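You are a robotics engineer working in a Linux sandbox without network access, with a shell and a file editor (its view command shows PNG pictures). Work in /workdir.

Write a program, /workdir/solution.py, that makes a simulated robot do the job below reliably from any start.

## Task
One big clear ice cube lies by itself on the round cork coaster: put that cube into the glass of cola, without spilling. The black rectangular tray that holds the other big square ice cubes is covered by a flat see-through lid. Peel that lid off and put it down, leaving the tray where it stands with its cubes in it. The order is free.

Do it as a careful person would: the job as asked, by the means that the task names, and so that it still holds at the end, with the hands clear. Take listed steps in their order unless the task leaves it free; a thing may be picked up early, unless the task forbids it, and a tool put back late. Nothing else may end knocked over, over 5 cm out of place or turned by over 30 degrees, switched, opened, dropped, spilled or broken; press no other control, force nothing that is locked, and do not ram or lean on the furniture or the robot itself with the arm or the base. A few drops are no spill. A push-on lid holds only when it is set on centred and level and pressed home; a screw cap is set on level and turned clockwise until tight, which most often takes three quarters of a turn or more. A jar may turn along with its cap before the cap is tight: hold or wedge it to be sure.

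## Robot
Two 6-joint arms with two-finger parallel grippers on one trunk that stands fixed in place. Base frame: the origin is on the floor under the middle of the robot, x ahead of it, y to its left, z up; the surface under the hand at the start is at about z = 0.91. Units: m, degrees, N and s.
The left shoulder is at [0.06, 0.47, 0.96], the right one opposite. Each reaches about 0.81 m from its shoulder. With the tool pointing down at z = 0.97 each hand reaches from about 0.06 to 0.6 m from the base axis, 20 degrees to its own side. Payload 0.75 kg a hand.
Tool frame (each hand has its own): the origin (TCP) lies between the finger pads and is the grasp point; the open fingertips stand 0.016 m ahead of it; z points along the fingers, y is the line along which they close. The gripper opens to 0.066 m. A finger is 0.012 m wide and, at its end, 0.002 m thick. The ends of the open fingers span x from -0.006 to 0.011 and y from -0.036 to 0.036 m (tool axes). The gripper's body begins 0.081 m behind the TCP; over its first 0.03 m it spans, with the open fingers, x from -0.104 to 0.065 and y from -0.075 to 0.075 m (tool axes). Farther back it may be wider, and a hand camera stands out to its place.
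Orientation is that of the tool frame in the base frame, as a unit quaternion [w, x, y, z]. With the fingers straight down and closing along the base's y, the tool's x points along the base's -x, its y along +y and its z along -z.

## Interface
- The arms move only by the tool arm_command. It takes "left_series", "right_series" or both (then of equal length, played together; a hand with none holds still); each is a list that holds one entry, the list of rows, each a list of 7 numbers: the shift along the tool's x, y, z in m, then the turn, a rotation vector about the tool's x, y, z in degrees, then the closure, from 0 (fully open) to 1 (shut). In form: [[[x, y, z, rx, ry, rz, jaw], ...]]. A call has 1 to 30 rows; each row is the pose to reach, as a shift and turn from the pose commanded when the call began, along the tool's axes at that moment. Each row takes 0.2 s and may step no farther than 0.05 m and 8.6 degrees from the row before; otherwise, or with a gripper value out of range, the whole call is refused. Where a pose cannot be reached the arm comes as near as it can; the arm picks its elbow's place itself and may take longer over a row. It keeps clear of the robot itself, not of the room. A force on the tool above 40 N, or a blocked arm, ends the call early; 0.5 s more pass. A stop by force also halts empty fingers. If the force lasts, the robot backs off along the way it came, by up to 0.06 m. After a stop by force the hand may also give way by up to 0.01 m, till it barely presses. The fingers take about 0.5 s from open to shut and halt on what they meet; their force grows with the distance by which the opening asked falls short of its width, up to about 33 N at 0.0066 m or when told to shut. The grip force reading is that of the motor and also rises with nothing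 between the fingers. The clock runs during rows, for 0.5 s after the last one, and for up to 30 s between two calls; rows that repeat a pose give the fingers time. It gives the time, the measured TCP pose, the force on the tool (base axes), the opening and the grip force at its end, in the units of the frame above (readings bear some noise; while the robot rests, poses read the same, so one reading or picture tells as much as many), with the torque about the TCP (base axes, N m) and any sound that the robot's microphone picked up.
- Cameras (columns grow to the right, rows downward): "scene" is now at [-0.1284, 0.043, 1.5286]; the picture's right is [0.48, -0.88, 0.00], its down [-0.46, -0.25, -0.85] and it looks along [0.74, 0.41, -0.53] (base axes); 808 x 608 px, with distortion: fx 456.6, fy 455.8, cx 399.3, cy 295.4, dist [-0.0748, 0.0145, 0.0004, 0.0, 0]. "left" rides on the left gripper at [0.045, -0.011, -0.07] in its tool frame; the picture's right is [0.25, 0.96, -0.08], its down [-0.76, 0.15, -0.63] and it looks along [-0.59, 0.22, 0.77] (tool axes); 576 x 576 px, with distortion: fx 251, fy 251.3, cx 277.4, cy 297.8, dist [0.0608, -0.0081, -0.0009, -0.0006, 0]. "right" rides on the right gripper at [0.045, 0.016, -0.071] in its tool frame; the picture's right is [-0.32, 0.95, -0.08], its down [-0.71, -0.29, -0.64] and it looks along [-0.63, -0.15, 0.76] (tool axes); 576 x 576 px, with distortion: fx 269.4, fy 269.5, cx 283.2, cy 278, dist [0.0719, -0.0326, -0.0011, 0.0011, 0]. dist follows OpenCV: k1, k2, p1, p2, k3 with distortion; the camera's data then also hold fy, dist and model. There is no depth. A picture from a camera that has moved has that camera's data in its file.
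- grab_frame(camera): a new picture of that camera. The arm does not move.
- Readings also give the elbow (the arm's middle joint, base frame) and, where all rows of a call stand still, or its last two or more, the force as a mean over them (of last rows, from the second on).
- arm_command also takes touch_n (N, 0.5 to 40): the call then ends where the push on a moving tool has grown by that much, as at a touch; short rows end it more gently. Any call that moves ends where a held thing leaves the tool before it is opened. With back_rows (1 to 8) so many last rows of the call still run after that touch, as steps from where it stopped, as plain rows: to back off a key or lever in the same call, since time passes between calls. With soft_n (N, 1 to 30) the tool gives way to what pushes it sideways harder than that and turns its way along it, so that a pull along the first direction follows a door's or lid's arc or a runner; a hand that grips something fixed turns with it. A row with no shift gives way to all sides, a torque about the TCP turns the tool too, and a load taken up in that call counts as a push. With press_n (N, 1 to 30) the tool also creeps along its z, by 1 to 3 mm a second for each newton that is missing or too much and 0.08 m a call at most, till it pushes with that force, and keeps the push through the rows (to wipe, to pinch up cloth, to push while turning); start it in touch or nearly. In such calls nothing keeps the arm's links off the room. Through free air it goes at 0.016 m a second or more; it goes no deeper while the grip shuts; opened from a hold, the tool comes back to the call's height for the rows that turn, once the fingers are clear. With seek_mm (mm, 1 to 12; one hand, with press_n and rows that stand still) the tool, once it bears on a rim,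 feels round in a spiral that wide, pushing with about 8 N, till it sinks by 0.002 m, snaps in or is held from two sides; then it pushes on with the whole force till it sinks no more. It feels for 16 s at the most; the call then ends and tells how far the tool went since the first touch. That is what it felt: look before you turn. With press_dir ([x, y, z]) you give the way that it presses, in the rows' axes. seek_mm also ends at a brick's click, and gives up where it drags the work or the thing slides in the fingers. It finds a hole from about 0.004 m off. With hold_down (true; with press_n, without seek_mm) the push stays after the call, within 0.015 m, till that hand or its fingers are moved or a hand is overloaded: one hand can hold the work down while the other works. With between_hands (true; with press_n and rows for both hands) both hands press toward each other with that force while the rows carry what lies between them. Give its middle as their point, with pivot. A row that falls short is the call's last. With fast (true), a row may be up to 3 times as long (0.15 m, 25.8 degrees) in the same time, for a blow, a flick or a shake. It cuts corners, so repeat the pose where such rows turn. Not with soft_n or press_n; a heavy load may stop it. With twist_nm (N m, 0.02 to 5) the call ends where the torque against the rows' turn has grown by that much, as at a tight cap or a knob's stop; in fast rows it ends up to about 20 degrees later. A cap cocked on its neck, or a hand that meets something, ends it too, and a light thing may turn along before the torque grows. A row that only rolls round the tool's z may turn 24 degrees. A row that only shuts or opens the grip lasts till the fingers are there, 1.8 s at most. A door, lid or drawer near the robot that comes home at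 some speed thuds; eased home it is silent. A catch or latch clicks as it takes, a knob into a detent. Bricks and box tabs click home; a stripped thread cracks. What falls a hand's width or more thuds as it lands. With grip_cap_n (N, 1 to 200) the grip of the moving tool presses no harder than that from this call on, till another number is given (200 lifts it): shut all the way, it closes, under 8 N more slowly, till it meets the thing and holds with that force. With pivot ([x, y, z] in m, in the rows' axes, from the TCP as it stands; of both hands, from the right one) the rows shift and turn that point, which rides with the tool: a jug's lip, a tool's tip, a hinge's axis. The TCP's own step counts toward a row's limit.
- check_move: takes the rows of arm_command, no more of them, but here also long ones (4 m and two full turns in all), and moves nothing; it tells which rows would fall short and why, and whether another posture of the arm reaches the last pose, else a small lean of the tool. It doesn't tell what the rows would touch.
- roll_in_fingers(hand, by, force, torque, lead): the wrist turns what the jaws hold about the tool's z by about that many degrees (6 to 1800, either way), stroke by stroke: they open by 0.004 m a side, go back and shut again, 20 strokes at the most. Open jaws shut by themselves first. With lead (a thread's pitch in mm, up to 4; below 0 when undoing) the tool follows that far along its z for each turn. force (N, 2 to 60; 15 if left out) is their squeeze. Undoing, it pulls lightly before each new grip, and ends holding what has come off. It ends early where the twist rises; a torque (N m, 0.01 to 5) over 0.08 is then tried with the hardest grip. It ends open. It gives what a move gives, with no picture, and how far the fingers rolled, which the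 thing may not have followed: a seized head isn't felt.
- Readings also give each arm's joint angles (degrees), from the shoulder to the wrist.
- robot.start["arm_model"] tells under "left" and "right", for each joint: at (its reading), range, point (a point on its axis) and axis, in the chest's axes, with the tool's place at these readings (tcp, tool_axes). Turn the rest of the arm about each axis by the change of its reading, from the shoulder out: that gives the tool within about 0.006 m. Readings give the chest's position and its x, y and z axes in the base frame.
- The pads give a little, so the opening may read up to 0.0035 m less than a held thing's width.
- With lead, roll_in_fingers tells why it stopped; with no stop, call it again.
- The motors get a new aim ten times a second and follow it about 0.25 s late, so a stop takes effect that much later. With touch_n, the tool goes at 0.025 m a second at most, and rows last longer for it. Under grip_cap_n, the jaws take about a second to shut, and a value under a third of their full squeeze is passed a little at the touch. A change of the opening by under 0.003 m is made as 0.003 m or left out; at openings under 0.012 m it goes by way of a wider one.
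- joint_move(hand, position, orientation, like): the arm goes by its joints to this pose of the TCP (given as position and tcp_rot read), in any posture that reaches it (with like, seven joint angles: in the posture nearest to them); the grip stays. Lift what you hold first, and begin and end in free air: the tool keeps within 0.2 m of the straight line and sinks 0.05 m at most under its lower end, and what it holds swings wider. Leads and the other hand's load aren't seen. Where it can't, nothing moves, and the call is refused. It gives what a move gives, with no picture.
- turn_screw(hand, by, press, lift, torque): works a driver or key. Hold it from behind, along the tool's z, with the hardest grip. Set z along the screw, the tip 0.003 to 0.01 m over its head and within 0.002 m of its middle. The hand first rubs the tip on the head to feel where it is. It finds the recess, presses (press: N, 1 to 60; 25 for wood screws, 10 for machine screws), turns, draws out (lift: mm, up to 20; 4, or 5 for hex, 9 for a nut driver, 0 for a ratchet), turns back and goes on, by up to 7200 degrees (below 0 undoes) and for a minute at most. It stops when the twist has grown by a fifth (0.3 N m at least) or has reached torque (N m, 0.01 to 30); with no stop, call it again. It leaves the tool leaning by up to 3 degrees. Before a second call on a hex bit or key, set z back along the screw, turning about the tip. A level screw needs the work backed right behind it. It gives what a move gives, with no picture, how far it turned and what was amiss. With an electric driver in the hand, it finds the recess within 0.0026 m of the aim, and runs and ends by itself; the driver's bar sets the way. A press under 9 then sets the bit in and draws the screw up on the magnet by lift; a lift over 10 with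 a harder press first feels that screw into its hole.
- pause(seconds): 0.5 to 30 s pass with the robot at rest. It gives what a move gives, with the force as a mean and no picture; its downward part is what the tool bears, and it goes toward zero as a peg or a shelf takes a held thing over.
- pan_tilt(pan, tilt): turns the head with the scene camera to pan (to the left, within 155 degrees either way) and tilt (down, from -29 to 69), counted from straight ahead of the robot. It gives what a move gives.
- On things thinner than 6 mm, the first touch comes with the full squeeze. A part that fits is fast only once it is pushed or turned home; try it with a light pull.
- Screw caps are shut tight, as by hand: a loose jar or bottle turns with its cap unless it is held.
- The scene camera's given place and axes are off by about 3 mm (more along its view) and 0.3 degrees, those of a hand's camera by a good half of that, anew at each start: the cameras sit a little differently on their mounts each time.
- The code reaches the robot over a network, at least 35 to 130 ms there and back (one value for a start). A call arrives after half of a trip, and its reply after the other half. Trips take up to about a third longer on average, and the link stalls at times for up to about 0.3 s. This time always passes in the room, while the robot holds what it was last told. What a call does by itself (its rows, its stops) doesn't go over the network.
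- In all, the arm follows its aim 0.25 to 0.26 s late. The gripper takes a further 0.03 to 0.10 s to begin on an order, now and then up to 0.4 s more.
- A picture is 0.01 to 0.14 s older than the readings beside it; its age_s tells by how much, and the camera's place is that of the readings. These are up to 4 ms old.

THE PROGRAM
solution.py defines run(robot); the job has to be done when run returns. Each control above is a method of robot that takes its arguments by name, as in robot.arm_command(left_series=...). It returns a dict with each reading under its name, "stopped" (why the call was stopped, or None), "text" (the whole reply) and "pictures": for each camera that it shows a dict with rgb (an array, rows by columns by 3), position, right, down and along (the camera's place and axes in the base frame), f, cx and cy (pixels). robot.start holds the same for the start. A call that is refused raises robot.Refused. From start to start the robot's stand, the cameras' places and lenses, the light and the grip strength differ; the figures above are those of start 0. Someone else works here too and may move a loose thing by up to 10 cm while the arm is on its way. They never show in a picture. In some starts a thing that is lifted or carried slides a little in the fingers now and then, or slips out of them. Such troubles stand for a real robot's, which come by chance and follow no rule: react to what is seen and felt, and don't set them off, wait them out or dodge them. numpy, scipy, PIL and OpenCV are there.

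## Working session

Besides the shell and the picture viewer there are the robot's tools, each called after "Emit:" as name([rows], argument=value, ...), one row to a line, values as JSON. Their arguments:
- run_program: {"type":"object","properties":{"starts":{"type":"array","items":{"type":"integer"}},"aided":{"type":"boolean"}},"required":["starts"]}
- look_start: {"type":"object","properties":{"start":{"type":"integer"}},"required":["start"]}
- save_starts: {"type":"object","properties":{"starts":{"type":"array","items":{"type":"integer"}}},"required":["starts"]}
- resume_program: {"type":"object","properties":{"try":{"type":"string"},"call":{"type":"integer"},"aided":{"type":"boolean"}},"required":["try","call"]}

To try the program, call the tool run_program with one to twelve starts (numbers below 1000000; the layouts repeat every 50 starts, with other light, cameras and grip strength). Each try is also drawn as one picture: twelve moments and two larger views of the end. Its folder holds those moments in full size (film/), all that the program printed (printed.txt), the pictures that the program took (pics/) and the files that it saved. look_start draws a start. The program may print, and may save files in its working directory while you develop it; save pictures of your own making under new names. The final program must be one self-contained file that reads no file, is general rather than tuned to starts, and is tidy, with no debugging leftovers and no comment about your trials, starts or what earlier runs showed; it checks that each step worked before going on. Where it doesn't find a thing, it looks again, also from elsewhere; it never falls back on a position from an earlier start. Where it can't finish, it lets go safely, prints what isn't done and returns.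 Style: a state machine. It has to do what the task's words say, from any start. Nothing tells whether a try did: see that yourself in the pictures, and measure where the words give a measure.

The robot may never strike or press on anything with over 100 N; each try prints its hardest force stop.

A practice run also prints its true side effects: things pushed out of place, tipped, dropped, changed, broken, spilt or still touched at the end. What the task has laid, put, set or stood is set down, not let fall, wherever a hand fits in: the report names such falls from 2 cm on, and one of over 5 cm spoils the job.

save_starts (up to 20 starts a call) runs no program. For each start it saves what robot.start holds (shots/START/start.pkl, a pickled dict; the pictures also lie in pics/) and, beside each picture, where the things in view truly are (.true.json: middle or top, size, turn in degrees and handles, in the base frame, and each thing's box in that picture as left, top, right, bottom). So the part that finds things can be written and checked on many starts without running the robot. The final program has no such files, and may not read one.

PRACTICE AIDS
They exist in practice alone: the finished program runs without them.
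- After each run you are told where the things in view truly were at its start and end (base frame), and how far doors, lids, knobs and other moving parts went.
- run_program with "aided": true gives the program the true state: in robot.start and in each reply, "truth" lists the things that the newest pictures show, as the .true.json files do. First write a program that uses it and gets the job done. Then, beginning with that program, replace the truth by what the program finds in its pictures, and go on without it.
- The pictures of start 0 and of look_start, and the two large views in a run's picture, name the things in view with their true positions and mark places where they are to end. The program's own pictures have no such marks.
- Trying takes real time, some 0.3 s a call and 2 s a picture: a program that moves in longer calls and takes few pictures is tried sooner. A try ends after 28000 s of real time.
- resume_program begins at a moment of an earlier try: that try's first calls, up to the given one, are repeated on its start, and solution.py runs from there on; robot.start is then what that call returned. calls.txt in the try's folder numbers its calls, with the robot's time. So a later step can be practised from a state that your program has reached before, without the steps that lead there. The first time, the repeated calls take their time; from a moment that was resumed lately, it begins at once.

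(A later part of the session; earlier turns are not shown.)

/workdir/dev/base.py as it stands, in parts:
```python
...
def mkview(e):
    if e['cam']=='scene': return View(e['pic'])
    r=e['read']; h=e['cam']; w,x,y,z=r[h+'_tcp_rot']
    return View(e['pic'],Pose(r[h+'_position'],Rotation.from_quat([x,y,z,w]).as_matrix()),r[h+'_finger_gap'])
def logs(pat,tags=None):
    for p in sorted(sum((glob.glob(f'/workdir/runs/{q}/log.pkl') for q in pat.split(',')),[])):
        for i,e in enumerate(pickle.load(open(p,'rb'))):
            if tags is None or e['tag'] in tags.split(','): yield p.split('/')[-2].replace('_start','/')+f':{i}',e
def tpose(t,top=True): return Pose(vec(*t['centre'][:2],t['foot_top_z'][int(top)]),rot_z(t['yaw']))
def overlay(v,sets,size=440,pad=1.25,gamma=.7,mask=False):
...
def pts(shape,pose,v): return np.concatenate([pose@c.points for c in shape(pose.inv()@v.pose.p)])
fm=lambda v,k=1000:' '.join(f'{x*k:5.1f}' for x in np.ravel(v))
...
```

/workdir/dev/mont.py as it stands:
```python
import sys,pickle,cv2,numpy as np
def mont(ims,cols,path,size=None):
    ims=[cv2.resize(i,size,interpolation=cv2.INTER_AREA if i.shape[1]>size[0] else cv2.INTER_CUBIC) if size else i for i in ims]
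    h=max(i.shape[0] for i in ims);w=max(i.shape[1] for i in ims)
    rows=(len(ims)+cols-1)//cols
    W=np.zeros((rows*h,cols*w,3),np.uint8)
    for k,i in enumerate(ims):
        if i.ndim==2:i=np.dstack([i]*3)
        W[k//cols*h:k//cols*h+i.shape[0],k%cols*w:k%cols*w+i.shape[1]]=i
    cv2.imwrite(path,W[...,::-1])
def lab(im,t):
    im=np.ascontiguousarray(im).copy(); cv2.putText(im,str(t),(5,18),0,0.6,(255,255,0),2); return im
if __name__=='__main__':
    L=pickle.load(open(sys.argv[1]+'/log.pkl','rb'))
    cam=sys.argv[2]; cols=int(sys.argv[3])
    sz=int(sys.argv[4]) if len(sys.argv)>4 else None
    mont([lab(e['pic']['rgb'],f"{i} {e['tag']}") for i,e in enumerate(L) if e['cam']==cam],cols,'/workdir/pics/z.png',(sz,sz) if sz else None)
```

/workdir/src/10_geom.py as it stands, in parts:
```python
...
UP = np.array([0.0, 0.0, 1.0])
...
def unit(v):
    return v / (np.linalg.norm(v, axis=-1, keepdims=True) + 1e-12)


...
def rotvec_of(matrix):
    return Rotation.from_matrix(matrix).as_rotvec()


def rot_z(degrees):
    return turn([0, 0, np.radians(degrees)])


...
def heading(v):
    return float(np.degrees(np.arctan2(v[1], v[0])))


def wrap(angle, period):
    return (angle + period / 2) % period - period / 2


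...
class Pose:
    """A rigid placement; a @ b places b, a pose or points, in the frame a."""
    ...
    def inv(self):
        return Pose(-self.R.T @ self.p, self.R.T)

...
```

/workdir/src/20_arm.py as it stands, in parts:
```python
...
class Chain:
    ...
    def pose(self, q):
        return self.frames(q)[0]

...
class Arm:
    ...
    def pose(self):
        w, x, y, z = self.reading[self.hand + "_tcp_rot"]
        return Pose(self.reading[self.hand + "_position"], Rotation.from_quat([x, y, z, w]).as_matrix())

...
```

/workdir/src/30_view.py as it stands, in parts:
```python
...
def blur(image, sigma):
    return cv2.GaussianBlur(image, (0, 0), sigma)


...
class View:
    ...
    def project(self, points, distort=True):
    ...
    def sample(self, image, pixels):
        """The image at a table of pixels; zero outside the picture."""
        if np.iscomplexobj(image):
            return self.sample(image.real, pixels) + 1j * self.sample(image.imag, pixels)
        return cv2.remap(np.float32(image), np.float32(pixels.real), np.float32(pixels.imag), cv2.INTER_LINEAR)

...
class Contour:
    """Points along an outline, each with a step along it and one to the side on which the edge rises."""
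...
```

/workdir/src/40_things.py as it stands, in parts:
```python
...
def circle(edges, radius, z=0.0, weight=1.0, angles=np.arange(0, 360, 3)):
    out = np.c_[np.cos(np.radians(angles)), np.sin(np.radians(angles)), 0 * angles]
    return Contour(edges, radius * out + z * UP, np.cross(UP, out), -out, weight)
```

View /workdir/pics/z.png

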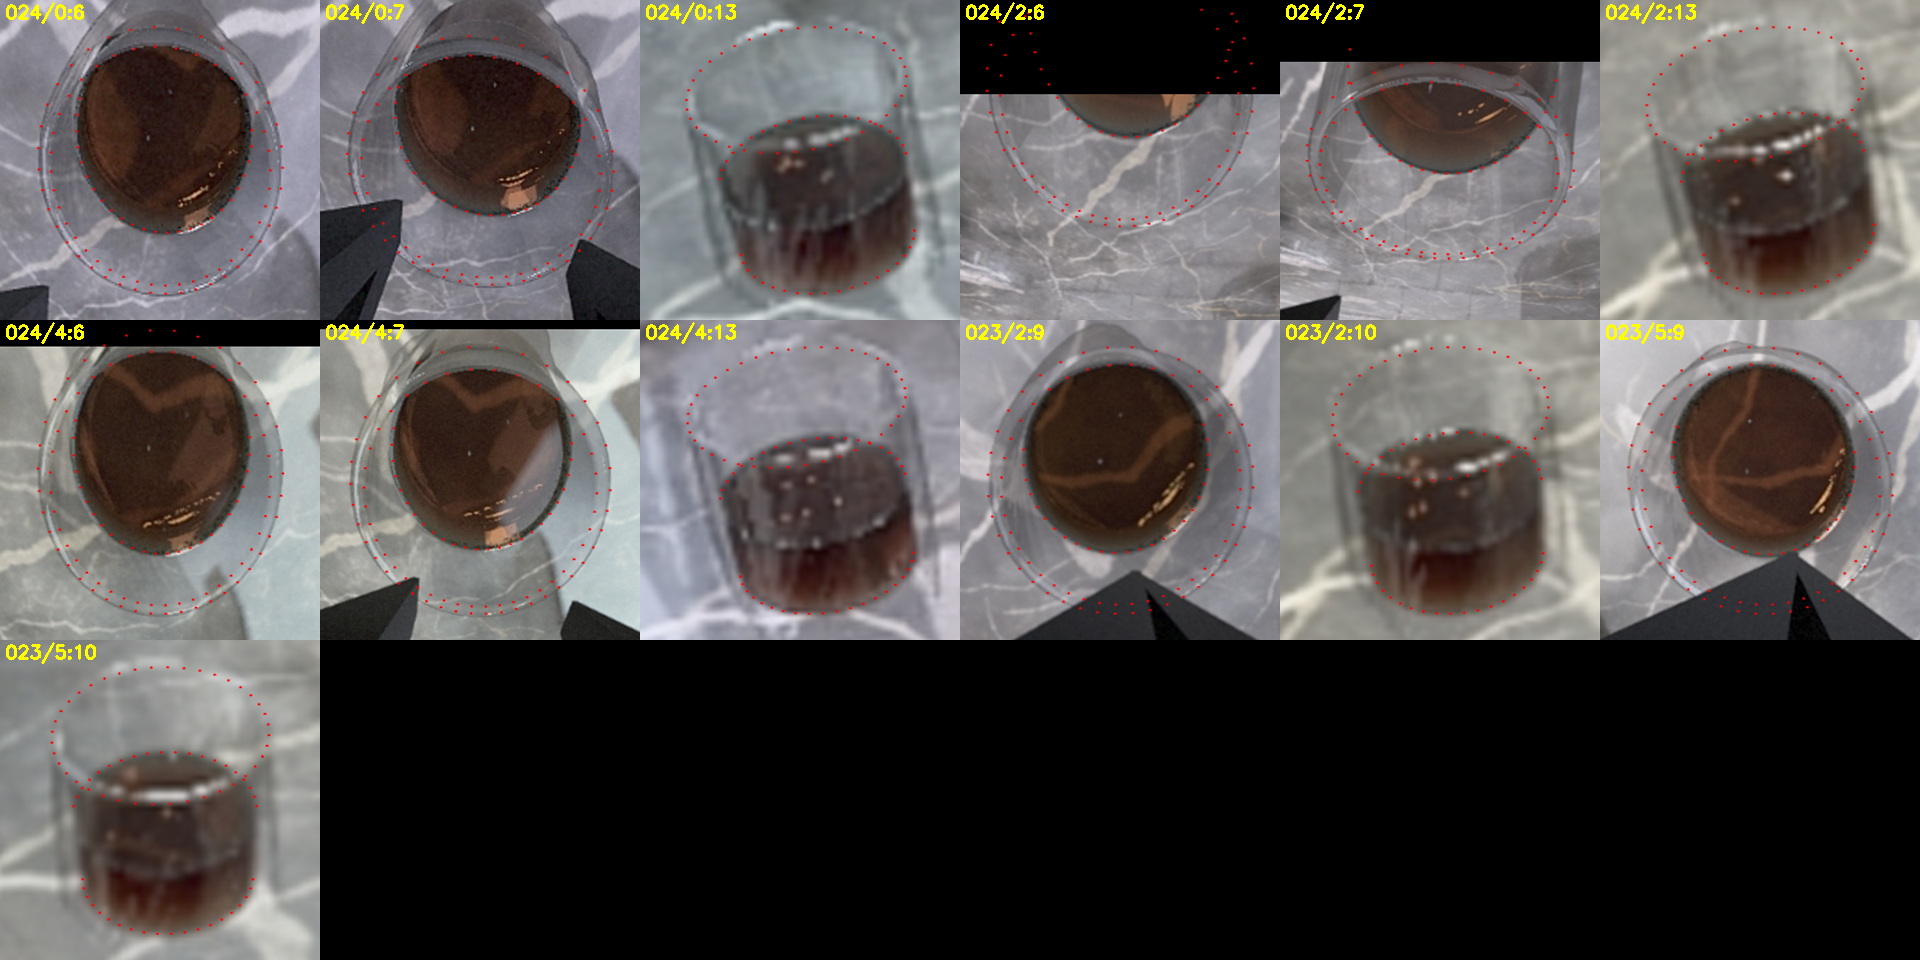

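Emit:
run_program(starts=[53,56,58,61,63,65,66,69,72,75,77,84], aided=true)

```text
start 53: the program ran to its end; ended at 9 s after 7 calls; force stops 0; side effects: none; picture: runs/025_start53/film.png
truly, at the start (base frame, m): big ice cube in the cola middle [0.493, -0.018, 0.941], turned -84.0 degrees; glass of cola middle [0.607, 0.398, 0.961], turned -101.0 degrees; big-cube ice tray middle [0.632, 0.153, 0.94], turned -7.0 degrees; lid of the spare ice tray middle [0.662, -0.374, 0.965], turned -93.0 degrees; lid of the big-cube ice tray middle [0.632, 0.153, 0.965], turned -7.0 degrees; spare ice tray middle [0.662, -0.374, 0.94], turned -93.0 degrees; right unit drawer middle [0.514, -0.58, 0.785], slid to 0.0 (shut 0.0, open 0.475)
truly, at the end (base frame, m): big ice cube in the cola middle [0.493, -0.018, 0.941], turned -84.0 degrees; glass of cola middle [0.607, 0.398, 0.961], turned -101.0 degrees; big-cube ice tray middle [0.632, 0.153, 0.94], turned -7.0 degrees; coaster middle [0.493, -0.018, 0.918], turned -84.0 degrees; lid of the big-cube ice tray middle [0.632, 0.153, 0.965], turned -7.0 degrees; top drawer unit drawer middle [0.576, -0.052, 0.784], slid to 0.0 (shut 0.0, open 0.475); domed top of the ice ball mould middle [0.726, -0.087, 0.955], turned -69.0 degrees; ice ball mould middle [0.726, -0.087, 0.928], turned -69.0 degrees; sliver of ice middle [0.774, -0.074, 0.953], turned -73.0 degrees; second drawer unit drawer middle [0.576, -0.052, 0.641], slid to 0.0 (shut 0.0, open 0.475); lid of the spare ice tray middle [0.662, -0.374, 0.965], turned -93.0 degrees; spare ice tray middle [0.662, -0.374, 0.94], turned -93.0 degrees; right unit drawer middle [0.514, -0.58, 0.785], slid to 0.0 (shut 0.0, open 0.475)
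truly, parts that move: right unit drawer slides from 0 (shut) to 475 (open) mm: 0 at the start, 0 to 0 on the way, 0 at the end; top drawer unit drawer slides from 0 (shut) to 475 (open) mm: 0 at the start, 0 to 0 on the way, 0 at the end; second drawer unit drawer slides from 0 (shut) to 475 (open) mm: 0 at the start, 0 to 0 on the way, 0 at the end
the left arm cannot reach [0.492 0.057 1.135]

start 56: the program ran to its end; ended at 8 s after 7 calls; force stops 0; side effects: none; picture: runs/025_start56/film.png
truly, at the start (base frame, m): big ice cube in the cola middle [0.458, 0.067, 0.943], turned -116.0 degrees; glass of cola middle [0.574, 0.495, 0.962], turned -104.0 degrees; big-cube ice tray middle [0.606, 0.257, 0.942], turned -7.0 degrees; kitchen scale tare button middle [0.547, -0.628, 0.935], slid to -0.0 (shut 0.0, open 0.002); right unit drawer middle [0.488, -0.477, 0.786], slid to 0.0 (shut 0.0, open 0.475); kitchen scale middle [0.639, -0.583, 0.925], turned -97.0 degrees; lid of the big-cube ice tray middle [0.606, 0.257, 0.967], turned -7.0 degrees; lid of the spare ice tray middle [0.635, -0.27, 0.967], turned -93.0 degrees; coaster middle [0.458, 0.067, 0.919], turned -116.0 degrees; spare ice tray middle [0.635, -0.27, 0.942], turned -93.0 degrees
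truly, at the end (base frame, m): big ice cube in the cola middle [0.458, 0.067, 0.943], turned -116.0 degrees; glass of cola middle [0.574, 0.495, 0.962], turned -104.0 degrees; big-cube ice tray middle [0.606, 0.257, 0.942], turned -7.0 degrees; coaster middle [0.458, 0.067, 0.919], turned -116.0 degrees; lid of the big-cube ice tray middle [0.606, 0.257, 0.967], turned -7.0 degrees; top drawer unit drawer middle [0.549, 0.052, 0.786], slid to 0.0 (shut 0.0, open 0.475); domed top of the ice ball mould middle [0.7, 0.017, 0.957], turned -69.0 degrees; ice ball mould middle [0.7, 0.017, 0.929], turned -69.0 degrees; sliver of ice middle [0.748, 0.03, 0.955], turned -73.0 degrees; kitchen scale tare button middle [0.547, -0.628, 0.935], slid to -0.0 (shut 0.0, open 0.002); second drawer unit drawer middle [0.549, 0.052, 0.642], slid to 0.0 (shut 0.0, open 0.475); lid of the spare ice tray middle [0.635, -0.27, 0.967], turned -93.0 degrees; spare ice tray middle [0.635, -0.27, 0.942], turned -93.0 degrees; right unit drawer middle [0.488, -0.477, 0.786], slid to 0.0 (shut 0.0, open 0.475); kitchen scale middle [0.639, -0.583, 0.925], turned -97.0 degrees
truly, parts that move: kitchen scale tare button slides from 0 (shut) to 2 (open) mm: -0 at the start, -0 to -0 on the way, -0 at the end; right unit drawer slides from 0 (shut) to 475 (open) mm: 0 at the start, 0 to 0 on the way, 0 at the end; top drawer unit drawer slides from 0 (shut) to 475 (open) mm: 0 at the start, 0 to 0 on the way, 0 at the end; second drawer unit drawer slides from 0 (shut) to 475 (open) mm: 0 at the start, 0 to 0 on the way, 0 at the end
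the left arm cannot reach [0.443 0.087 1.138]

start 58: the program ran to its end; ended at 39 s after 28 calls; force stops 0; side effects: none; picture: runs/025_start58/film.png
truly, at the start (base frame, m): big ice cube in the cola middle [0.402, -0.102, 0.936], turned -95.0 degrees; glass of cola middle [0.458, 0.304, 0.956], turned -77.0 degrees; big-cube ice tray middle [0.512, 0.092, 0.935], turned 1.0 degrees; lid of the big-cube ice tray middle [0.512, 0.092, 0.96], turned 1.0 degrees; lid of the spare ice tray middle [0.614, -0.426, 0.96], turned -85.0 degrees; spare ice tray middle [0.614, -0.426, 0.935], turned -85.0 degrees; coaster middle [0.402, -0.102, 0.912], turned -95.0 degrees
truly, at the end (base frame, m): big ice cube in the cola middle [0.402, -0.102, 0.936], turned -95.0 degrees; glass of cola middle [0.458, 0.304, 0.956], turned -77.0 degrees; big-cube ice tray middle [0.512, 0.092, 0.935], turned 1.0 degrees; window handle middle [0.481, 0.71, 1.426], turned to 0.0 degrees (shut 0.0, open 90.0); lid of the spare ice tray middle [0.614, -0.426, 0.96], turned -85.0 degrees; spare ice tray middle [0.614, -0.426, 0.935], turned -85.0 degrees
truly, parts that move: top drawer unit drawer slides from 0 (shut) to 475 (open) mm: 0 at the start, 0 to 0 on the way, 0 at the end; second drawer unit drawer slides from 0 (shut) to 475 (open) mm: 0 at the start, 0 to 0 on the way, 0 at the end; left unit drawer slides from 0 (shut) to 475 (open) mm: 0 at the start, 0 to 0 on the way, 0 at the end; window handle turns from 0 (shut) to 90 (open) degrees: 0 at the start, 0 to 0 on the way, 0 at the end

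start 61: the program ran to its end; ended at 8 s after 5 calls; force stops 0; side effects: none; picture: runs/025_start61/film.png
truly, at the start (base frame, m): big ice cube in the cola middle [0.483, 0.053, 0.942], turned -82.0 degrees; glass of cola middle [0.592, 0.454, 0.962], turned -92.0 degrees; big-cube ice tray middle [0.622, 0.245, 0.941], turned -6.0 degrees; kitchen scale tare button middle [0.579, -0.64, 0.935], slid to -0.0 (shut 0.0, open 0.002); lid of the big-cube ice tray middle [0.622, 0.245, 0.966], turned -6.0 degrees; right unit drawer middle [0.517, -0.491, 0.785], slid to 0.0 (shut 0.0, open 0.475); lid of the spare ice tray middle [0.661, -0.282, 0.966], turned -92.0 degrees
truly, at the end (base frame, m): big ice cube in the cola middle [0.483, 0.053, 0.942], turned -82.0 degrees; glass of cola middle [0.592, 0.454, 0.962], turned -92.0 degrees; big-cube ice tray middle [0.622, 0.245, 0.941], turned -6.0 degrees; coaster middle [0.483, 0.053, 0.919], turned -82.0 degrees; lid of the big-cube ice tray middle [0.622, 0.245, 0.966], turned -6.0 degrees; top drawer unit drawer middle [0.569, 0.039, 0.785], slid to 0.0 (shut 0.0, open 0.475); domed top of the ice ball mould middle [0.72, 0.007, 0.956], turned -68.0 degrees; ice ball mould middle [0.72, 0.006, 0.928], turned -68.0 degrees; second drawer unit drawer middle [0.569, 0.039, 0.641], slid to 0.0 (shut 0.0, open 0.475); lid of the spare ice tray middle [0.661, -0.282, 0.966], turned -92.0 degrees; spare ice tray middle [0.661, -0.282, 0.941], turned -92.0 degrees; kitchen scale tare button middle [0.579, -0.64, 0.935], slid to -0.0 (shut 0.0, open 0.002); right unit drawer middle [0.517, -0.491, 0.785], slid to 0.0 (shut 0.0, open 0.475)
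truly, parts that move: kitchen scale tare button slides from 0 (shut) to 2 (open) mm: -0 at the start, -0 to -0 on the way, -0 at the end; right unit drawer slides from 0 (shut) to 475 (open) mm: 0 at the start, 0 to 0 on the way, 0 at the end; top drawer unit drawer slides from 0 (shut) to 475 (open) mm: 0 at the start, 0 to 0 on the way, 0 at the end; second drawer unit drawer slides from 0 (shut) to 475 (open) mm: 0 at the start, 0 to 0 on the way, 0 at the end
skip
the left arm cannot reach [0.483 0.079 1.136]

start 63: the program ran to its end; ended at 9 s after 7 calls; force stops 0; side effects: none; picture: runs/025_start63/film.png
truly, at the start (base frame, m): big ice cube in the cola middle [0.493, -0.039, 0.93], turned -91.0 degrees; glass of cola middle [0.604, 0.369, 0.949], turned -100.0 degrees; big-cube ice tray middle [0.618, 0.153, 0.929], turned -4.0 degrees; lid of the big-cube ice tray middle [0.618, 0.153, 0.954], turned -4.0 degrees; coaster middle [0.493, -0.039, 0.906], turned -91.0 degrees; lid of the spare ice tray middle [0.667, -0.372, 0.954], turned -90.0 degrees; spare ice tray middle [0.667, -0.372, 0.929], turned -90.0 degrees
truly, at the end (base frame, m): big ice cube in the cola middle [0.493, -0.039, 0.93], turned -91.0 degrees; glass of cola middle [0.604, 0.369, 0.949], turned -100.0 degrees; big-cube ice tray middle [0.618, 0.153, 0.929], turned -4.0 degrees; coaster middle [0.493, -0.039, 0.906], turned -91.0 degrees; lid of the big-cube ice tray middle [0.618, 0.153, 0.954], turned -4.0 degrees; top drawer unit drawer middle [0.569, -0.054, 0.773], slid to 0.0 (shut 0.0, open 0.475); domed top of the ice ball mould middle [0.721, -0.083, 0.944], turned -67.0 degrees; ice ball mould middle [0.72, -0.083, 0.916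], turned -67.0 degrees; second drawer unit drawer middle [0.569, -0.054, 0.629], slid to 0.0 (shut 0.0, open 0.475); lid of the spare ice tray middle [0.667, -0.372, 0.954], turned -90.0 degrees; spare ice tray middle [0.667, -0.372, 0.929], turned -90.0 degrees
truly, parts that move: top drawer unit drawer slides from 0 (shut) to 475 (open) mm: 0 at the start, 0 to 0 on the way, 0 at the end; second drawer unit drawer slides from 0 (shut) to 475 (open) mm: 0 at the start, 0 to 0 on the way, 0 at the end
the left arm cannot reach [0.501 0.039 1.117]

start 65: the program ran to its end; ended at 40 s after 28 calls; force stops 0; side effects: none; picture: runs/025_start65/film.png
truly, at the start (base frame, m): big ice cube in the cola middle [0.406, -0.165, 0.928], turned -85.0 degrees; glass of cola middle [0.51, 0.28, 0.947], turned -78.0 degrees; big-cube ice tray middle [0.543, 0.033, 0.927], turned -5.0 degrees; coaster middle [0.406, -0.165, 0.904], turned -85.0 degrees; lid of the big-cube ice tray middle [0.543, 0.033, 0.951], turned -5.0 degrees
truly, at the end (base frame, m): big ice cube in the cola middle [0.406, -0.165, 0.928], turned -85.0 degrees; glass of cola middle [0.51, 0.28, 0.947], turned -78.0 degrees; big-cube ice tray middle [0.543, 0.033, 0.927], turned -5.0 degrees; coaster middle [0.406, -0.165, 0.904], turned -85.0 degrees; window handle middle [0.585, 0.65, 1.418], turned to 0.0 degrees (shut 0.0, open 90.0); lid of the big-cube ice tray middle [0.543, 0.033, 0.951], turned -5.0 degrees
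truly, parts that move: top drawer unit drawer slides from 0 (shut) to 475 (open) mm: 0 at the start, 0 to 0 on the way, 0 at the end; second drawer unit drawer slides from 0 (shut) to 475 (open) mm: 0 at the start, 0 to 0 on the way, 0 at the end; left unit drawer slides from 0 (shut) to 475 (open) mm: 0 at the start, 0 to 0 on the way, 0 at the end; window handle turns from 0 (shut) to 90 (open) degrees: 0 at the start, 0 to 0 on the way, 0 at the end

start 66: the program ran to its end; ended at 42 s after 30 calls; force stops 0; side effects: none; picture: runs/025_start66/film.png
truly, at the start (base frame, m): big ice cube in the cola middle [0.509, 0.412, 0.943], turned -33.0 degrees; glass of cola middle [0.281, 0.795, 0.963], turned -49.0 degrees; big-cube ice tray middle [0.467, 0.649, 0.942], turned 38.0 degrees; coaster middle [0.509, 0.412, 0.919], turned -33.0 degrees; lid of the big-cube ice tray middle [0.467, 0.649, 0.967], turned 38.0 degrees
truly, at the end (base frame, m): big ice cube in the cola middle [0.509, 0.412, 0.943], turned -33.0 degrees; big-cube ice tray middle [0.467, 0.649, 0.942], turned 38.0 degrees
truly, parts that move: top drawer unit drawer slides from 0 (shut) to 475 (open) mm: 0 at the start, 0 to 0 on the way, 0 at the end; second drawer unit drawer slides from 0 (shut) to 475 (open) mm: 0 at the start, 0 to 0 on the way, 0 at the end; left unit drawer slides from 0 (shut) to 475 (open) mm: 0 at the start, 0 to 0 on the way, 0 at the end

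start 69: the program ran to its end; ended at 42 s after 28 calls; force stops 0; side effects: none; picture: runs/025_start69/film.png
truly, at the start (base frame, m): big ice cube in the cola middle [0.538, -0.059, 0.938], turned -88.0 degrees; glass of cola middle [0.543, 0.367, 0.958], turned -87.0 degrees; big-cube ice tray middle [0.632, 0.146, 0.937], turned 6.0 degrees; lid of the big-cube ice tray middle [0.632, 0.146, 0.962], turned 6.0 degrees
truly, at the end (base frame, m): big ice cube in the cola middle [0.538, -0.059, 0.938], turned -88.0 degrees; glass of cola middle [0.543, 0.367, 0.958], turned -87.0 degrees; big-cube ice tray middle [0.632, 0.146, 0.937], turned 6.0 degrees; window handle middle [0.552, 0.759, 1.428], turned to 0.0 degrees (shut 0.0, open 90.0)
truly, parts that move: top drawer unit drawer slides from 0 (shut) to 475 (open) mm: 0 at the start, 0 to 0 on the way, 0 at the end; second drawer unit drawer slides from 0 (shut) to 475 (open) mm: 0 at the start, 0 to 0 on the way, 0 at the end; left unit drawer slides from 0 (shut) to 475 (open) mm: 0 at the start, 0 to 0 on the way, 0 at the end; window handle turns from 0 (shut) to 90 (open) degrees: 0 at the start, 0 to 0 on the way, 0 at the end

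start 72: the program ran to its end; ended at 41 s after 28 calls; force stops 0; side effects: none; picture: runs/025_start72/film.png
truly, at the start (base frame, m): big ice cube in the cola middle [0.434, -0.146, 0.935], turned -105.0 degrees; glass of cola middle [0.527, 0.277, 0.955], turned -105.0 degrees; big-cube ice tray middle [0.549, 0.058, 0.934], turned -1.0 degrees; lid of the big-cube ice tray middle [0.549, 0.058, 0.959], turned -1.0 degrees; lid of the spare ice tray middle [0.634, -0.462, 0.959], turned -87.0 degrees; spare ice tray middle [0.634, -0.462, 0.934], turned -87.0 degrees; coaster middle [0.434, -0.146, 0.912], turned -105.0 degrees
truly, at the end (base frame, m): big ice cube in the cola middle [0.434, -0.146, 0.935], turned -105.0 degrees; glass of cola middle [0.527, 0.277, 0.955], turned -105.0 degrees; big-cube ice tray middle [0.549, 0.058, 0.934], turned -1.0 degrees; window handle middle [0.538, 0.677, 1.425], turned to 0.0 degrees (shut 0.0, open 90.0); lid of the spare ice tray middle [0.634, -0.462, 0.959], turned -87.0 degrees; spare ice tray middle [0.634, -0.462, 0.934], turned -87.0 degrees; coaster middle [0.434, -0.146, 0.912], turned -105.0 degrees
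truly, parts that move: top drawer unit drawer slides from 0 (shut) to 475 (open) mm: 0 at the start, 0 to 0 on the way, 0 at the end; second drawer unit drawer slides from 0 (shut) to 475 (open) mm: 0 at the start, 0 to 0 on the way, 0 at the end; left unit drawer slides from 0 (shut) to 475 (open) mm: 0 at the start, 0 to 0 on the way, 0 at the end; window handle turns from 0 (shut) to 90 (open) degrees: 0 at the start, 0 to 0 on the way, 0 at the end

start 75: the program ran to its end; ended at 42 s after 30 calls; force stops 0; side effects: none; picture: runs/025_start75/film.png
truly, at the start (base frame, m): big ice cube in the cola middle [0.381, 0.125, 0.933], turned -76.0 degrees; glass of cola middle [0.419, 0.517, 0.953], turned -105.0 degrees; big-cube ice tray middle [0.489, 0.319, 0.932], turned 2.0 degrees; lid of the big-cube ice tray middle [0.489, 0.319, 0.957], turned 2.0 degrees; coaster middle [0.381, 0.125, 0.91], turned -76.0 degrees; kitchen scale tare button middle [0.568, -0.564, 0.926], slid to -0.0 (shut 0.0, open 0.002); kitchen scale middle [0.652, -0.506, 0.916], turned -88.0 degrees; right unit drawer middle [0.486, -0.424, 0.776], slid to 0.0 (shut 0.0, open 0.475)
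truly, at the end (base frame, m): big ice cube in the cola middle [0.381, 0.125, 0.933], turned -76.0 degrees; glass of cola middle [0.419, 0.517, 0.953], turned -105.0 degrees; big-cube ice tray middle [0.489, 0.319, 0.932], turned 2.0 degrees; kitchen scale tare button middle [0.568, -0.564, 0.926], slid to -0.0 (shut 0.0, open 0.002); window handle middle [0.447, 0.936, 1.423], turned to 0.0 degrees (shut 0.0, open 90.0); kitchen scale middle [0.652, -0.506, 0.916], turned -88.0 degrees; right unit drawer middle [0.486, -0.424, 0.776], slid to 0.0 (shut 0.0, open 0.475)
truly, parts that move: kitchen scale tare button slides from 0 (shut) to 2 (open) mm: -0 at the start, -0 to -0 on the way, -0 at the end; right unit drawer slides from 0 (shut) to 475 (open) mm: 0 at the start, 0 to 0 on the way, 0 at the end; top drawer unit drawer slides from 0 (shut) to 475 (open) mm: 0 at the start, 0 to 0 on the way, 0 at the end; second drawer unit drawer slides from 0 (shut) to 475 (open) mm: 0 at the start, 0 to 0 on the way, 0 at the end; left unit drawer slides from 0 (shut) to 475 (open) mm: 0 at the start, 0 to 0 on the way, 0 at the end; window handle turns from 0 (shut) to 90 (open) degrees: 0 at the start, 0 to 0 on the way, 0 at the end

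start 77: the program ran to its end; ended at 43 s after 28 calls; force stops 0; side effects: none; picture: runs/025_start77/film.png
truly, at the start (base frame, m): big ice cube in the cola middle [0.517, -0.067, 0.931], turned -97.0 degrees; glass of cola middle [0.529, 0.354, 0.951], turned -70.0 degrees; big-cube ice tray middle [0.617, 0.142, 0.93], turned 7.0 degrees; lid of the big-cube ice tray middle [0.617, 0.142, 0.955], turned 7.0 degrees; coaster middle [0.517, -0.067, 0.907], turned -97.0 degrees
truly, at the end (base frame, m): big ice cube in the cola middle [0.517, -0.067, 0.931], turned -97.0 degrees; glass of cola middle [0.529, 0.354, 0.951], turned -70.0 degrees; big-cube ice tray middle [0.617, 0.142, 0.93], turned 7.0 degrees; window handle middle [0.526, 0.754, 1.421], turned to 0.0 degrees (shut 0.0, open 90.0)
truly, parts that move: top drawer unit drawer slides from 0 (shut) to 475 (open) mm: 0 at the start, 0 to 0 on the way, 0 at the end; second drawer unit drawer slides from 0 (shut) to 475 (open) mm: 0 at the start, 0 to 0 on the way, 0 at the end; left unit drawer slides from 0 (shut) to 475 (open) mm: 0 at the start, 0 to 0 on the way, 0 at the end; window handle turns from 0 (shut) to 90 (open) degrees: 0 at the start, 0 to 0 on the way, 0 at the end

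start 84: the program ran to its end; ended at 42 s after 29 calls; force stops 0; side effects: none; picture: runs/025_start84/film.png
truly, at the start (base frame, m): big ice cube in the cola middle [0.452, 0.14, 0.93], turned -97.0 degrees; glass of cola middle [0.479, 0.56, 0.95], turned -65.0 degrees; big-cube ice tray middle [0.556, 0.339, 0.929], turned 5.0 degrees; lid of the big-cube ice tray middle [0.556, 0.339, 0.954], turned 5.0 degrees; coaster middle [0.452, 0.14, 0.907], turned -97.0 degrees
truly, at the end (base frame, m): big ice cube in the cola middle [0.452, 0.14, 0.93], turned -97.0 degrees; glass of cola middle [0.479, 0.56, 0.95], turned -65.0 degrees; big-cube ice tray middle [0.556, 0.339, 0.929], turned 5.0 degrees; window handle middle [0.485, 0.953, 1.421], turned to 0.0 degrees (shut 0.0, open 90.0)
truly, parts that move: kitchen scale tare button slides from 0 (shut) to 2 (open) mm: -0 at the start, -0 to -0 on the way, -0 at the end; top drawer unit drawer slides from 0 (shut) to 475 (open) mm: 0 at the start, 0 to 0 on the way, 0 at the end; second drawer unit drawer slides from 0 (shut) to 475 (open) mm: 0 at the start, 0 to 0 on the way, 0 at the end; left unit drawer slides from 0 (shut) to 475 (open) mm: 0 at the start, 0 to 0 on the way, 0 at the end; window handle turns from 0 (shut) to 90 (open) degrees: 0 at the start, 0 to 0 on the way, 0 at the end
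```

```bash
cd /workdir && tail -n 3 dev/t13.out; cat > dev/cube0.py <<'E'
CUBE=.041; CR=[.004]
def coaster_shape(radius):
    return lambda eye: [circle('cork_edges',radius)]
CUBE_EDGES=[(np.eye(3)[k],a*np.eye(3)[k-1],b*np.eye(3)[k-2]) for k in range(3) for a in(-1,1) for b in(-1,1)]
def cube_shape(eye):
    out=[]; core=CUBE/2-CR[0]
    for along,a,b in CUBE_EDGES:
        if (eye@a>CUBE/2)!=(eye@b>CUBE/2):
            m=core*(a+b); o=unit(np.cross(along,eye-m)); o*=np.sign(o@(a+b)); m=m+CR[0]*o
            out.append(Contour('any_edges',m+np.linspace(-core,core,24)[:,None]*along,along,o))
    return out
def cube_scores(view,plane,reach,step):
    """plane: pose whose origin is a guess of the cube's middle"""
    g=np.arange(-reach,reach+1e-6,step); places=np.stack(np.meshgrid(g,g,[0],indexing='ij'),-1).reshape(-1,3)
    px=step*view.focal[0]/np.linalg.norm(plane.p-view.pose.p)
    f=view.any_edges*view.free; f=blur(f.real,.35*px)+1j*blur(f.imag,.35*px)
    yaws=np.arange(0,90,5); S=np.zeros((len(yaws),len(places)))
    for k,yaw in enumerate(yaws):
        P=plane@Pose(R=rot_z(yaw)); cs=cube_shape(P.inv()@view.pose.p)
        for c in cs:
            a,b=(view.project(P@c.points[i]+places@plane.R.T)[:,None] for i in(0,-1))
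            tab=a+(b-a)*np.linspace(0,1,16); n=1j*(b-a)/abs(b-a)
            S[k]+=(view.sample(f,tab)*n.conj()**2).real.mean(1)/len(cs)
    return S,yaws,places
E
cat > dev/t17.py <<'E'
exec(open('/workdir/dev/base.py').read()); exec(open('/workdir/dev/cube0.py').read())
ims=[]
for n,e in list(logs('024_start*,025_start*,023_start[25]','cube,at')):
    v=mkview(e); tc=e['truth']['coaster']; G=tpose(tc); t=time.time(); sh=coaster_shape(tc['size'][0]/2)
    P,s=fit(v,sh,G,.008,(3,3,.1))
    plane=P@Pose(UP*CUBE/2); S,yaws,pl=cube_scores(v,plane,.03,.0015)
    k,i=np.unravel_index(S.argmax(),S.shape); far=(np.linalg.norm(pl-pl[i],axis=1)>.008)[None]|(abs(wrap(yaws-yaws[k],90))>12)[:,None]
    C,s2=fit(v,cube_shape,plane@Pose(pl[i],rot_z(yaws[k])),(.002,.002,.001),(.5,.5,3)); L=plane.inv()@C
    print(n,f'{s:.2f}',fm(P.p-G.p),fm(np.degrees(rotvec_of(P.R@G.R.T))[:2],1),f'| {S.max():.2f} next {S[far].max():.2f} fit {s2:.2f}',fm(L.p),f'yaw {wrap(heading(L.R[:,0]),90):.0f} {time.time()-t:.1f}s')
    ims.append(lab(overlay(v,[(np.r_[pts(sh,P,v)[::3],pts(cube_shape,C,v)[::6]],(255,0,0))],240,1.15,1),n))
mont(ims,8,Z)
E
python3 dev/t17.py
```

```text
0.5940639493672645 {'px': 0.0523, 'py': 0.0499, 'c': 0.0259, 'ci': 0.022, 'zi': 0.0038, 'ax': 0.0778, 'ay': 0.0516, 'bx': 0.079, 'by': 0.052, 'sx': 0.0845, 'sy': 0.0583, 'sz': 0.0045, 'ox': 0.0845, 'oy': 0.0575, 'oz': 0.001}
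0.5969692619581608 {'px': 0.0523, 'py': 0.0499, 'c': 0.0259, 'ci': 0.022, 'zi': 0.0038, 'ax': 0.0778, 'ay': 0.0516, 'bx': 0.079, 'by': 0.052, 'sx': 0.0845, 'sy': 0.0583, 'sz': 0.0045, 'ox': 0.0845, 'oy': 0.0575, 'oz': 0.001}
0.6144737175585153 {'px': 0.0523, 'py': 0.0511, 'c': 0.0259, 'ci': 0.0228, 'zi': 0.0046, 'ax': 0.0778, 'ay': 0.0516, 'bx': 0.079, 'by': 0.0516, 'sx': 0.0841, 'sy': 0.0583, 'sz': 0.0045, 'ox': 0.0845, 'oy': 0.0575, 'oz': 0.0006}
023/2:3 0.97   0.5   3.6  -4.8   1.6  -0.8 | 0.31 next 0.28 fit 0.37 -19.9 -28.0   0.6 yaw -10 0.5s
023/2:4 0.97   0.5   2.4  -4.7   1.6  -0.9 | 0.26 next 0.24 fit 0.33 -30.6 -16.5   0.2 yaw 32 0.4s
023/2:5 0.96   0.7   1.4  -4.6   1.5  -0.9 | 0.26 next 0.23 fit 0.36  -3.7  -6.3   0.6 yaw -13 0.5s
023/2:6 0.93   0.9   0.6  -4.6   1.6  -1.1 | 0.26 next 0.20 fit 0.41  -3.3  -6.2   0.2 yaw -13 0.5s
023/5:3 0.97  -3.8 -16.0  12.1  -4.3   0.4 | 0.33 next 0.33 fit 0.38 -24.5   1.0   0.4 yaw 15 0.4s
023/5:4 0.94  -4.7 -13.7  10.4  -4.3   0.2 | 0.31 next 0.27 fit 0.40 -28.5  -7.9   1.3 yaw 15 0.5s
023/5:5 0.92  -5.3 -12.1   9.6  -4.3   0.2 | 0.28 next 0.28 fit 0.38 -27.4  -9.3  -1.3 yaw 22 0.4s
023/5:6 0.88  -5.7 -10.6   8.2  -4.4  -0.0 | 0.21 next 0.20 fit 0.36 -26.8 -15.6  -1.1 yaw 32 0.4s
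024/0:3 1.01   2.7   6.6   1.1   1.6   0.3 | 0.39 next 0.39 fit 0.44   2.0 -21.2  -0.0 yaw 24 0.5s
024/0:4 1.00   2.7   4.4   1.2   1.7  -0.1 | 0.35 next 0.30 fit 0.43   1.6   2.8  -0.3 yaw -6 0.4s
024/0:5 0.84   1.9   3.7   0.4   1.7   0.0 | 0.32 next 0.29 fit 0.58   3.6  -0.4  -5.0 yaw -2 0.5s
024/2:3 0.97   1.5   4.4  -4.2   1.6  -0.6 | 0.41 next 0.34 fit 0.48 -31.1 -14.8   1.1 yaw 24 0.5s
024/2:4 0.97   1.0   2.7  -4.5   1.7  -0.8 | 0.33 next 0.29 fit 0.41 -29.1 -15.7  -0.8 yaw 32 0.4s
024/2:5 0.93  -3.0  -0.6  -5.8   0.6  -0.8 | 0.42 next 0.37 fit 0.71   2.9   0.0  -1.3 yaw -1 0.4s
024/4:3 1.00   1.4   3.5  -1.1   1.1   0.3 | 0.36 next 0.34 fit 0.44  -0.1   1.4   1.9 yaw -11 0.4s
024/4:4 0.97   2.0   2.3  -1.4   1.4  -0.1 | 0.30 next 0.29 fit 0.76   0.9   3.1  -5.6 yaw -2 0.5s
024/4:5 0.96   2.4   2.9  -0.9   1.7   0.0 | 0.30 next 0.29 fit 0.39   9.6 -27.0   0.2 yaw 29 0.4s
025/53:3 1.01   6.4  -4.1   1.9   1.7  -3.3 | 0.37 next 0.34 fit 0.46 -26.2  -6.0   1.0 yaw 9 0.5s
025/53:4 0.98   3.2  -6.2   0.7   1.6  -3.6 | 0.32 next 0.31 fit 0.43 -25.0 -10.4  -0.2 yaw 25 0.4s
025/53:5 0.97   2.3  -4.0  -7.1   2.0  -3.0 | 0.32 next 0.31 fit 0.37 -30.0   4.5  -0.3 yaw -21 0.5s
025/56:3 0.99   8.6  10.8  -5.0   3.3  -0.3 | 0.42 next 0.39 fit 0.51  -0.0   2.7  -1.7 yaw 6 0.5s
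025/56:4 0.96   7.2   6.8  -5.4   3.3  -0.3 | 0.48 next 0.31 fit 0.68   0.6   2.3  -2.7 yaw 2 0.4s
025/56:5 0.95   7.6   6.7  -5.1   3.0  -1.0 | 0.33 next 0.28 fit 0.75  -0.2   3.8  -6.2 yaw 2 0.4s
025/58:3 0.98   2.7  -3.5   3.6  -0.9  -0.4 | 0.41 next 0.37 fit 0.50 -30.2  -6.9   0.7 yaw 13 0.5s
025/58:4 0.97   0.8  -4.2   3.1  -0.9  -0.4 | 0.30 next 0.27 fit 0.37 -30.5 -14.5   1.3 yaw 26 0.5s
025/58:5 0.71  -0.3  -3.2  -1.8   0.4   0.5 | 0.34 next 0.32 fit 0.42  -5.3   0.5   1.0 yaw 11 0.5s
025/61:3 0.97  -1.4   5.4  -0.6   3.3   0.6 | 0.29 next 0.27 fit 0.39 -10.2 -24.0   0.7 yaw -28 0.5s
025/61:4 0.83   0.9   5.8  -3.7   3.1   1.0 | 0.30 next 0.27 fit 0.42 -29.3   1.8  -0.3 yaw -2 0.4s
025/63:3 0.99   2.0   4.6  -1.2   1.1  -0.6 | 0.38 next 0.38 fit 0.45  -9.8 -29.0   0.9 yaw -15 0.4s
025/63:4 0.96   2.2   3.7  -0.9   1.2  -0.7 | 0.37 next 0.33 fit 0.44 -28.6 -13.8   0.7 yaw 14 0.5s
025/63:5 0.91   2.9   2.1  -2.3   0.5  -0.7 | 0.32 next 0.26 fit 0.38 -28.4 -12.6  -0.5 yaw 18 0.4s
025/65:3 0.95   1.2  -3.5   3.0   0.2  -2.1 | 0.33 next 0.33 fit 0.39 -26.4 -24.5   1.5 yaw 38 0.5s
025/65:4 0.94   0.3  -4.1   2.0   0.1  -2.4 | 0.26 next 0.24 fit 0.30 -22.8 -22.2   1.2 yaw 45 0.4s
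025/65:5 0.90   1.1  -2.7  -1.7   0.1  -2.3 | 0.34 next 0.30 fit 0.45  -5.3  -0.2   0.4 yaw 13 0.6s
025/66:3 0.96  -7.6  -2.8  -3.4  -1.7   2.7 | 0.37 next 0.36 fit 0.44 -16.7 -21.9  -1.0 yaw -30 0.5s
025/66:4 0.99  -5.0  -1.3  -2.8  -1.1   2.8 | 0.33 next 0.31 fit 0.47 -27.4  -4.5   1.7 yaw 18 0.4s
025/66:5 0.86  -4.9  -1.8  -2.1  -2.2   2.5 | 0.32 next 0.30 fit 0.68   4.0  -0.2  -4.8 yaw -1 0.4s
025/69:3 0.99  -0.8  -8.1  10.5  -3.4   0.5 | 0.31 next 0.29 fit 0.39 -26.7  -5.3  -1.3 yaw 9 0.5s
025/69:4 1.00  -1.0  -5.3   7.7  -3.4   0.5 | 0.25 next 0.22 fit 0.33  -0.1   1.2   0.0 yaw -10 0.5s
025/69:5 0.87   5.5  -1.5  12.3  -3.1   0.3 | 0.51 next 0.51 fit 0.80   2.9   0.3  -0.6 yaw 3 0.4s
025/72:3 1.02  -1.6  -4.7   3.1  -0.6  -0.8 | 0.35 next 0.34 fit 0.39 -25.9 -12.5   1.1 yaw 16 0.6s
025/72:4 1.00  -3.1  -4.8   2.9  -0.6  -0.8 | 0.28 next 0.27 fit 0.37  -5.9 -26.9  -0.5 yaw -11 0.4s
025/72:5 0.97  -4.7  -8.4   7.6  -1.6  -1.6 | 0.25 next 0.25 fit 0.39 -10.5 -32.9  -0.2 yaw -45 0.4s
025/75:3 1.00   3.2   0.7  -2.9  -0.1   0.5 | 0.37 next 0.34 fit 0.45   4.0   0.9  -0.6 yaw 16 0.6s
025/75:4 0.97   2.8  -0.4  -3.6  -0.4   0.2 | 0.31 next 0.30 fit 0.46   2.7   0.1  -2.5 yaw 1 0.5s
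025/75:5 0.85   2.4  -0.8  -4.2   0.6   0.5 | 0.31 next 0.30 fit 0.43 -29.1   4.0  -1.0 yaw -18 0.4s
025/77:3 1.00  -2.9  -0.0   8.4   0.1  -1.3 | 0.44 next 0.33 fit 0.49 -28.1 -14.2  -0.5 yaw 29 0.5s
025/77:4 0.99  -2.7  -0.3   7.4  -0.1  -1.5 | 0.31 next 0.29 fit 0.42  -0.6   0.5   0.6 yaw -15 0.4s
025/77:5 0.96  -7.8  -0.9   2.7   1.5  -0.1 | 0.29 next 0.24 fit 0.48  -3.7   5.5  -0.9 yaw 16 0.4s
025/84:3 1.06 -10.7 -11.0   2.7  -4.8   3.0 | 0.38 next 0.34 fit 0.46   1.1 -25.4   1.8 yaw -2 0.5s
025/84:4 1.02  -7.9  -6.9   2.9  -4.5   3.0 | 0.37 next 0.30 fit 0.71   0.2   2.5  -3.8 yaw 1 0.4s
025/84:5 0.98  -7.8  -6.2   0.5  -4.4   3.1 | 0.28 next 0.28 fit 0.28   6.9 -26.9  -0.4 yaw 15 0.4s
```

```bash
cd /workdir && cat > dev/t18.py <<'E'
exec(open('/workdir/dev/base.py').read()); exec(open('/workdir/dev/cube0.py').read())
ims=[]
for n,e in list(logs('024_start[024],025_start[56]6,025_start69,025_start84,023_start5','cube,at')):
    if n not in '024/0:5 024/2:5 024/4:4 025/56:5 025/66:5 025/69:5 025/84:4 023/5:6'.split(): continue
    v=mkview(e); tc=e['truth']['coaster']; G=tpose(tc); t=time.time(); sh=coaster_shape(tc['size'][0]/2)
    P,s=fit(v,sh,G,.008,(3,3,.1)); C=P@Pose(UP*CUBE/2)
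    ims.append(lab(overlay(v,[(pts(cube_shape,C,v)[::4],(255,0,0)),(pts(sh,P,v)[::3],(0,0,255))],480,1.35,1.2),n))
mont(ims,4,Z)
E
python3 dev/t18.py
```

```text
(no output)
```

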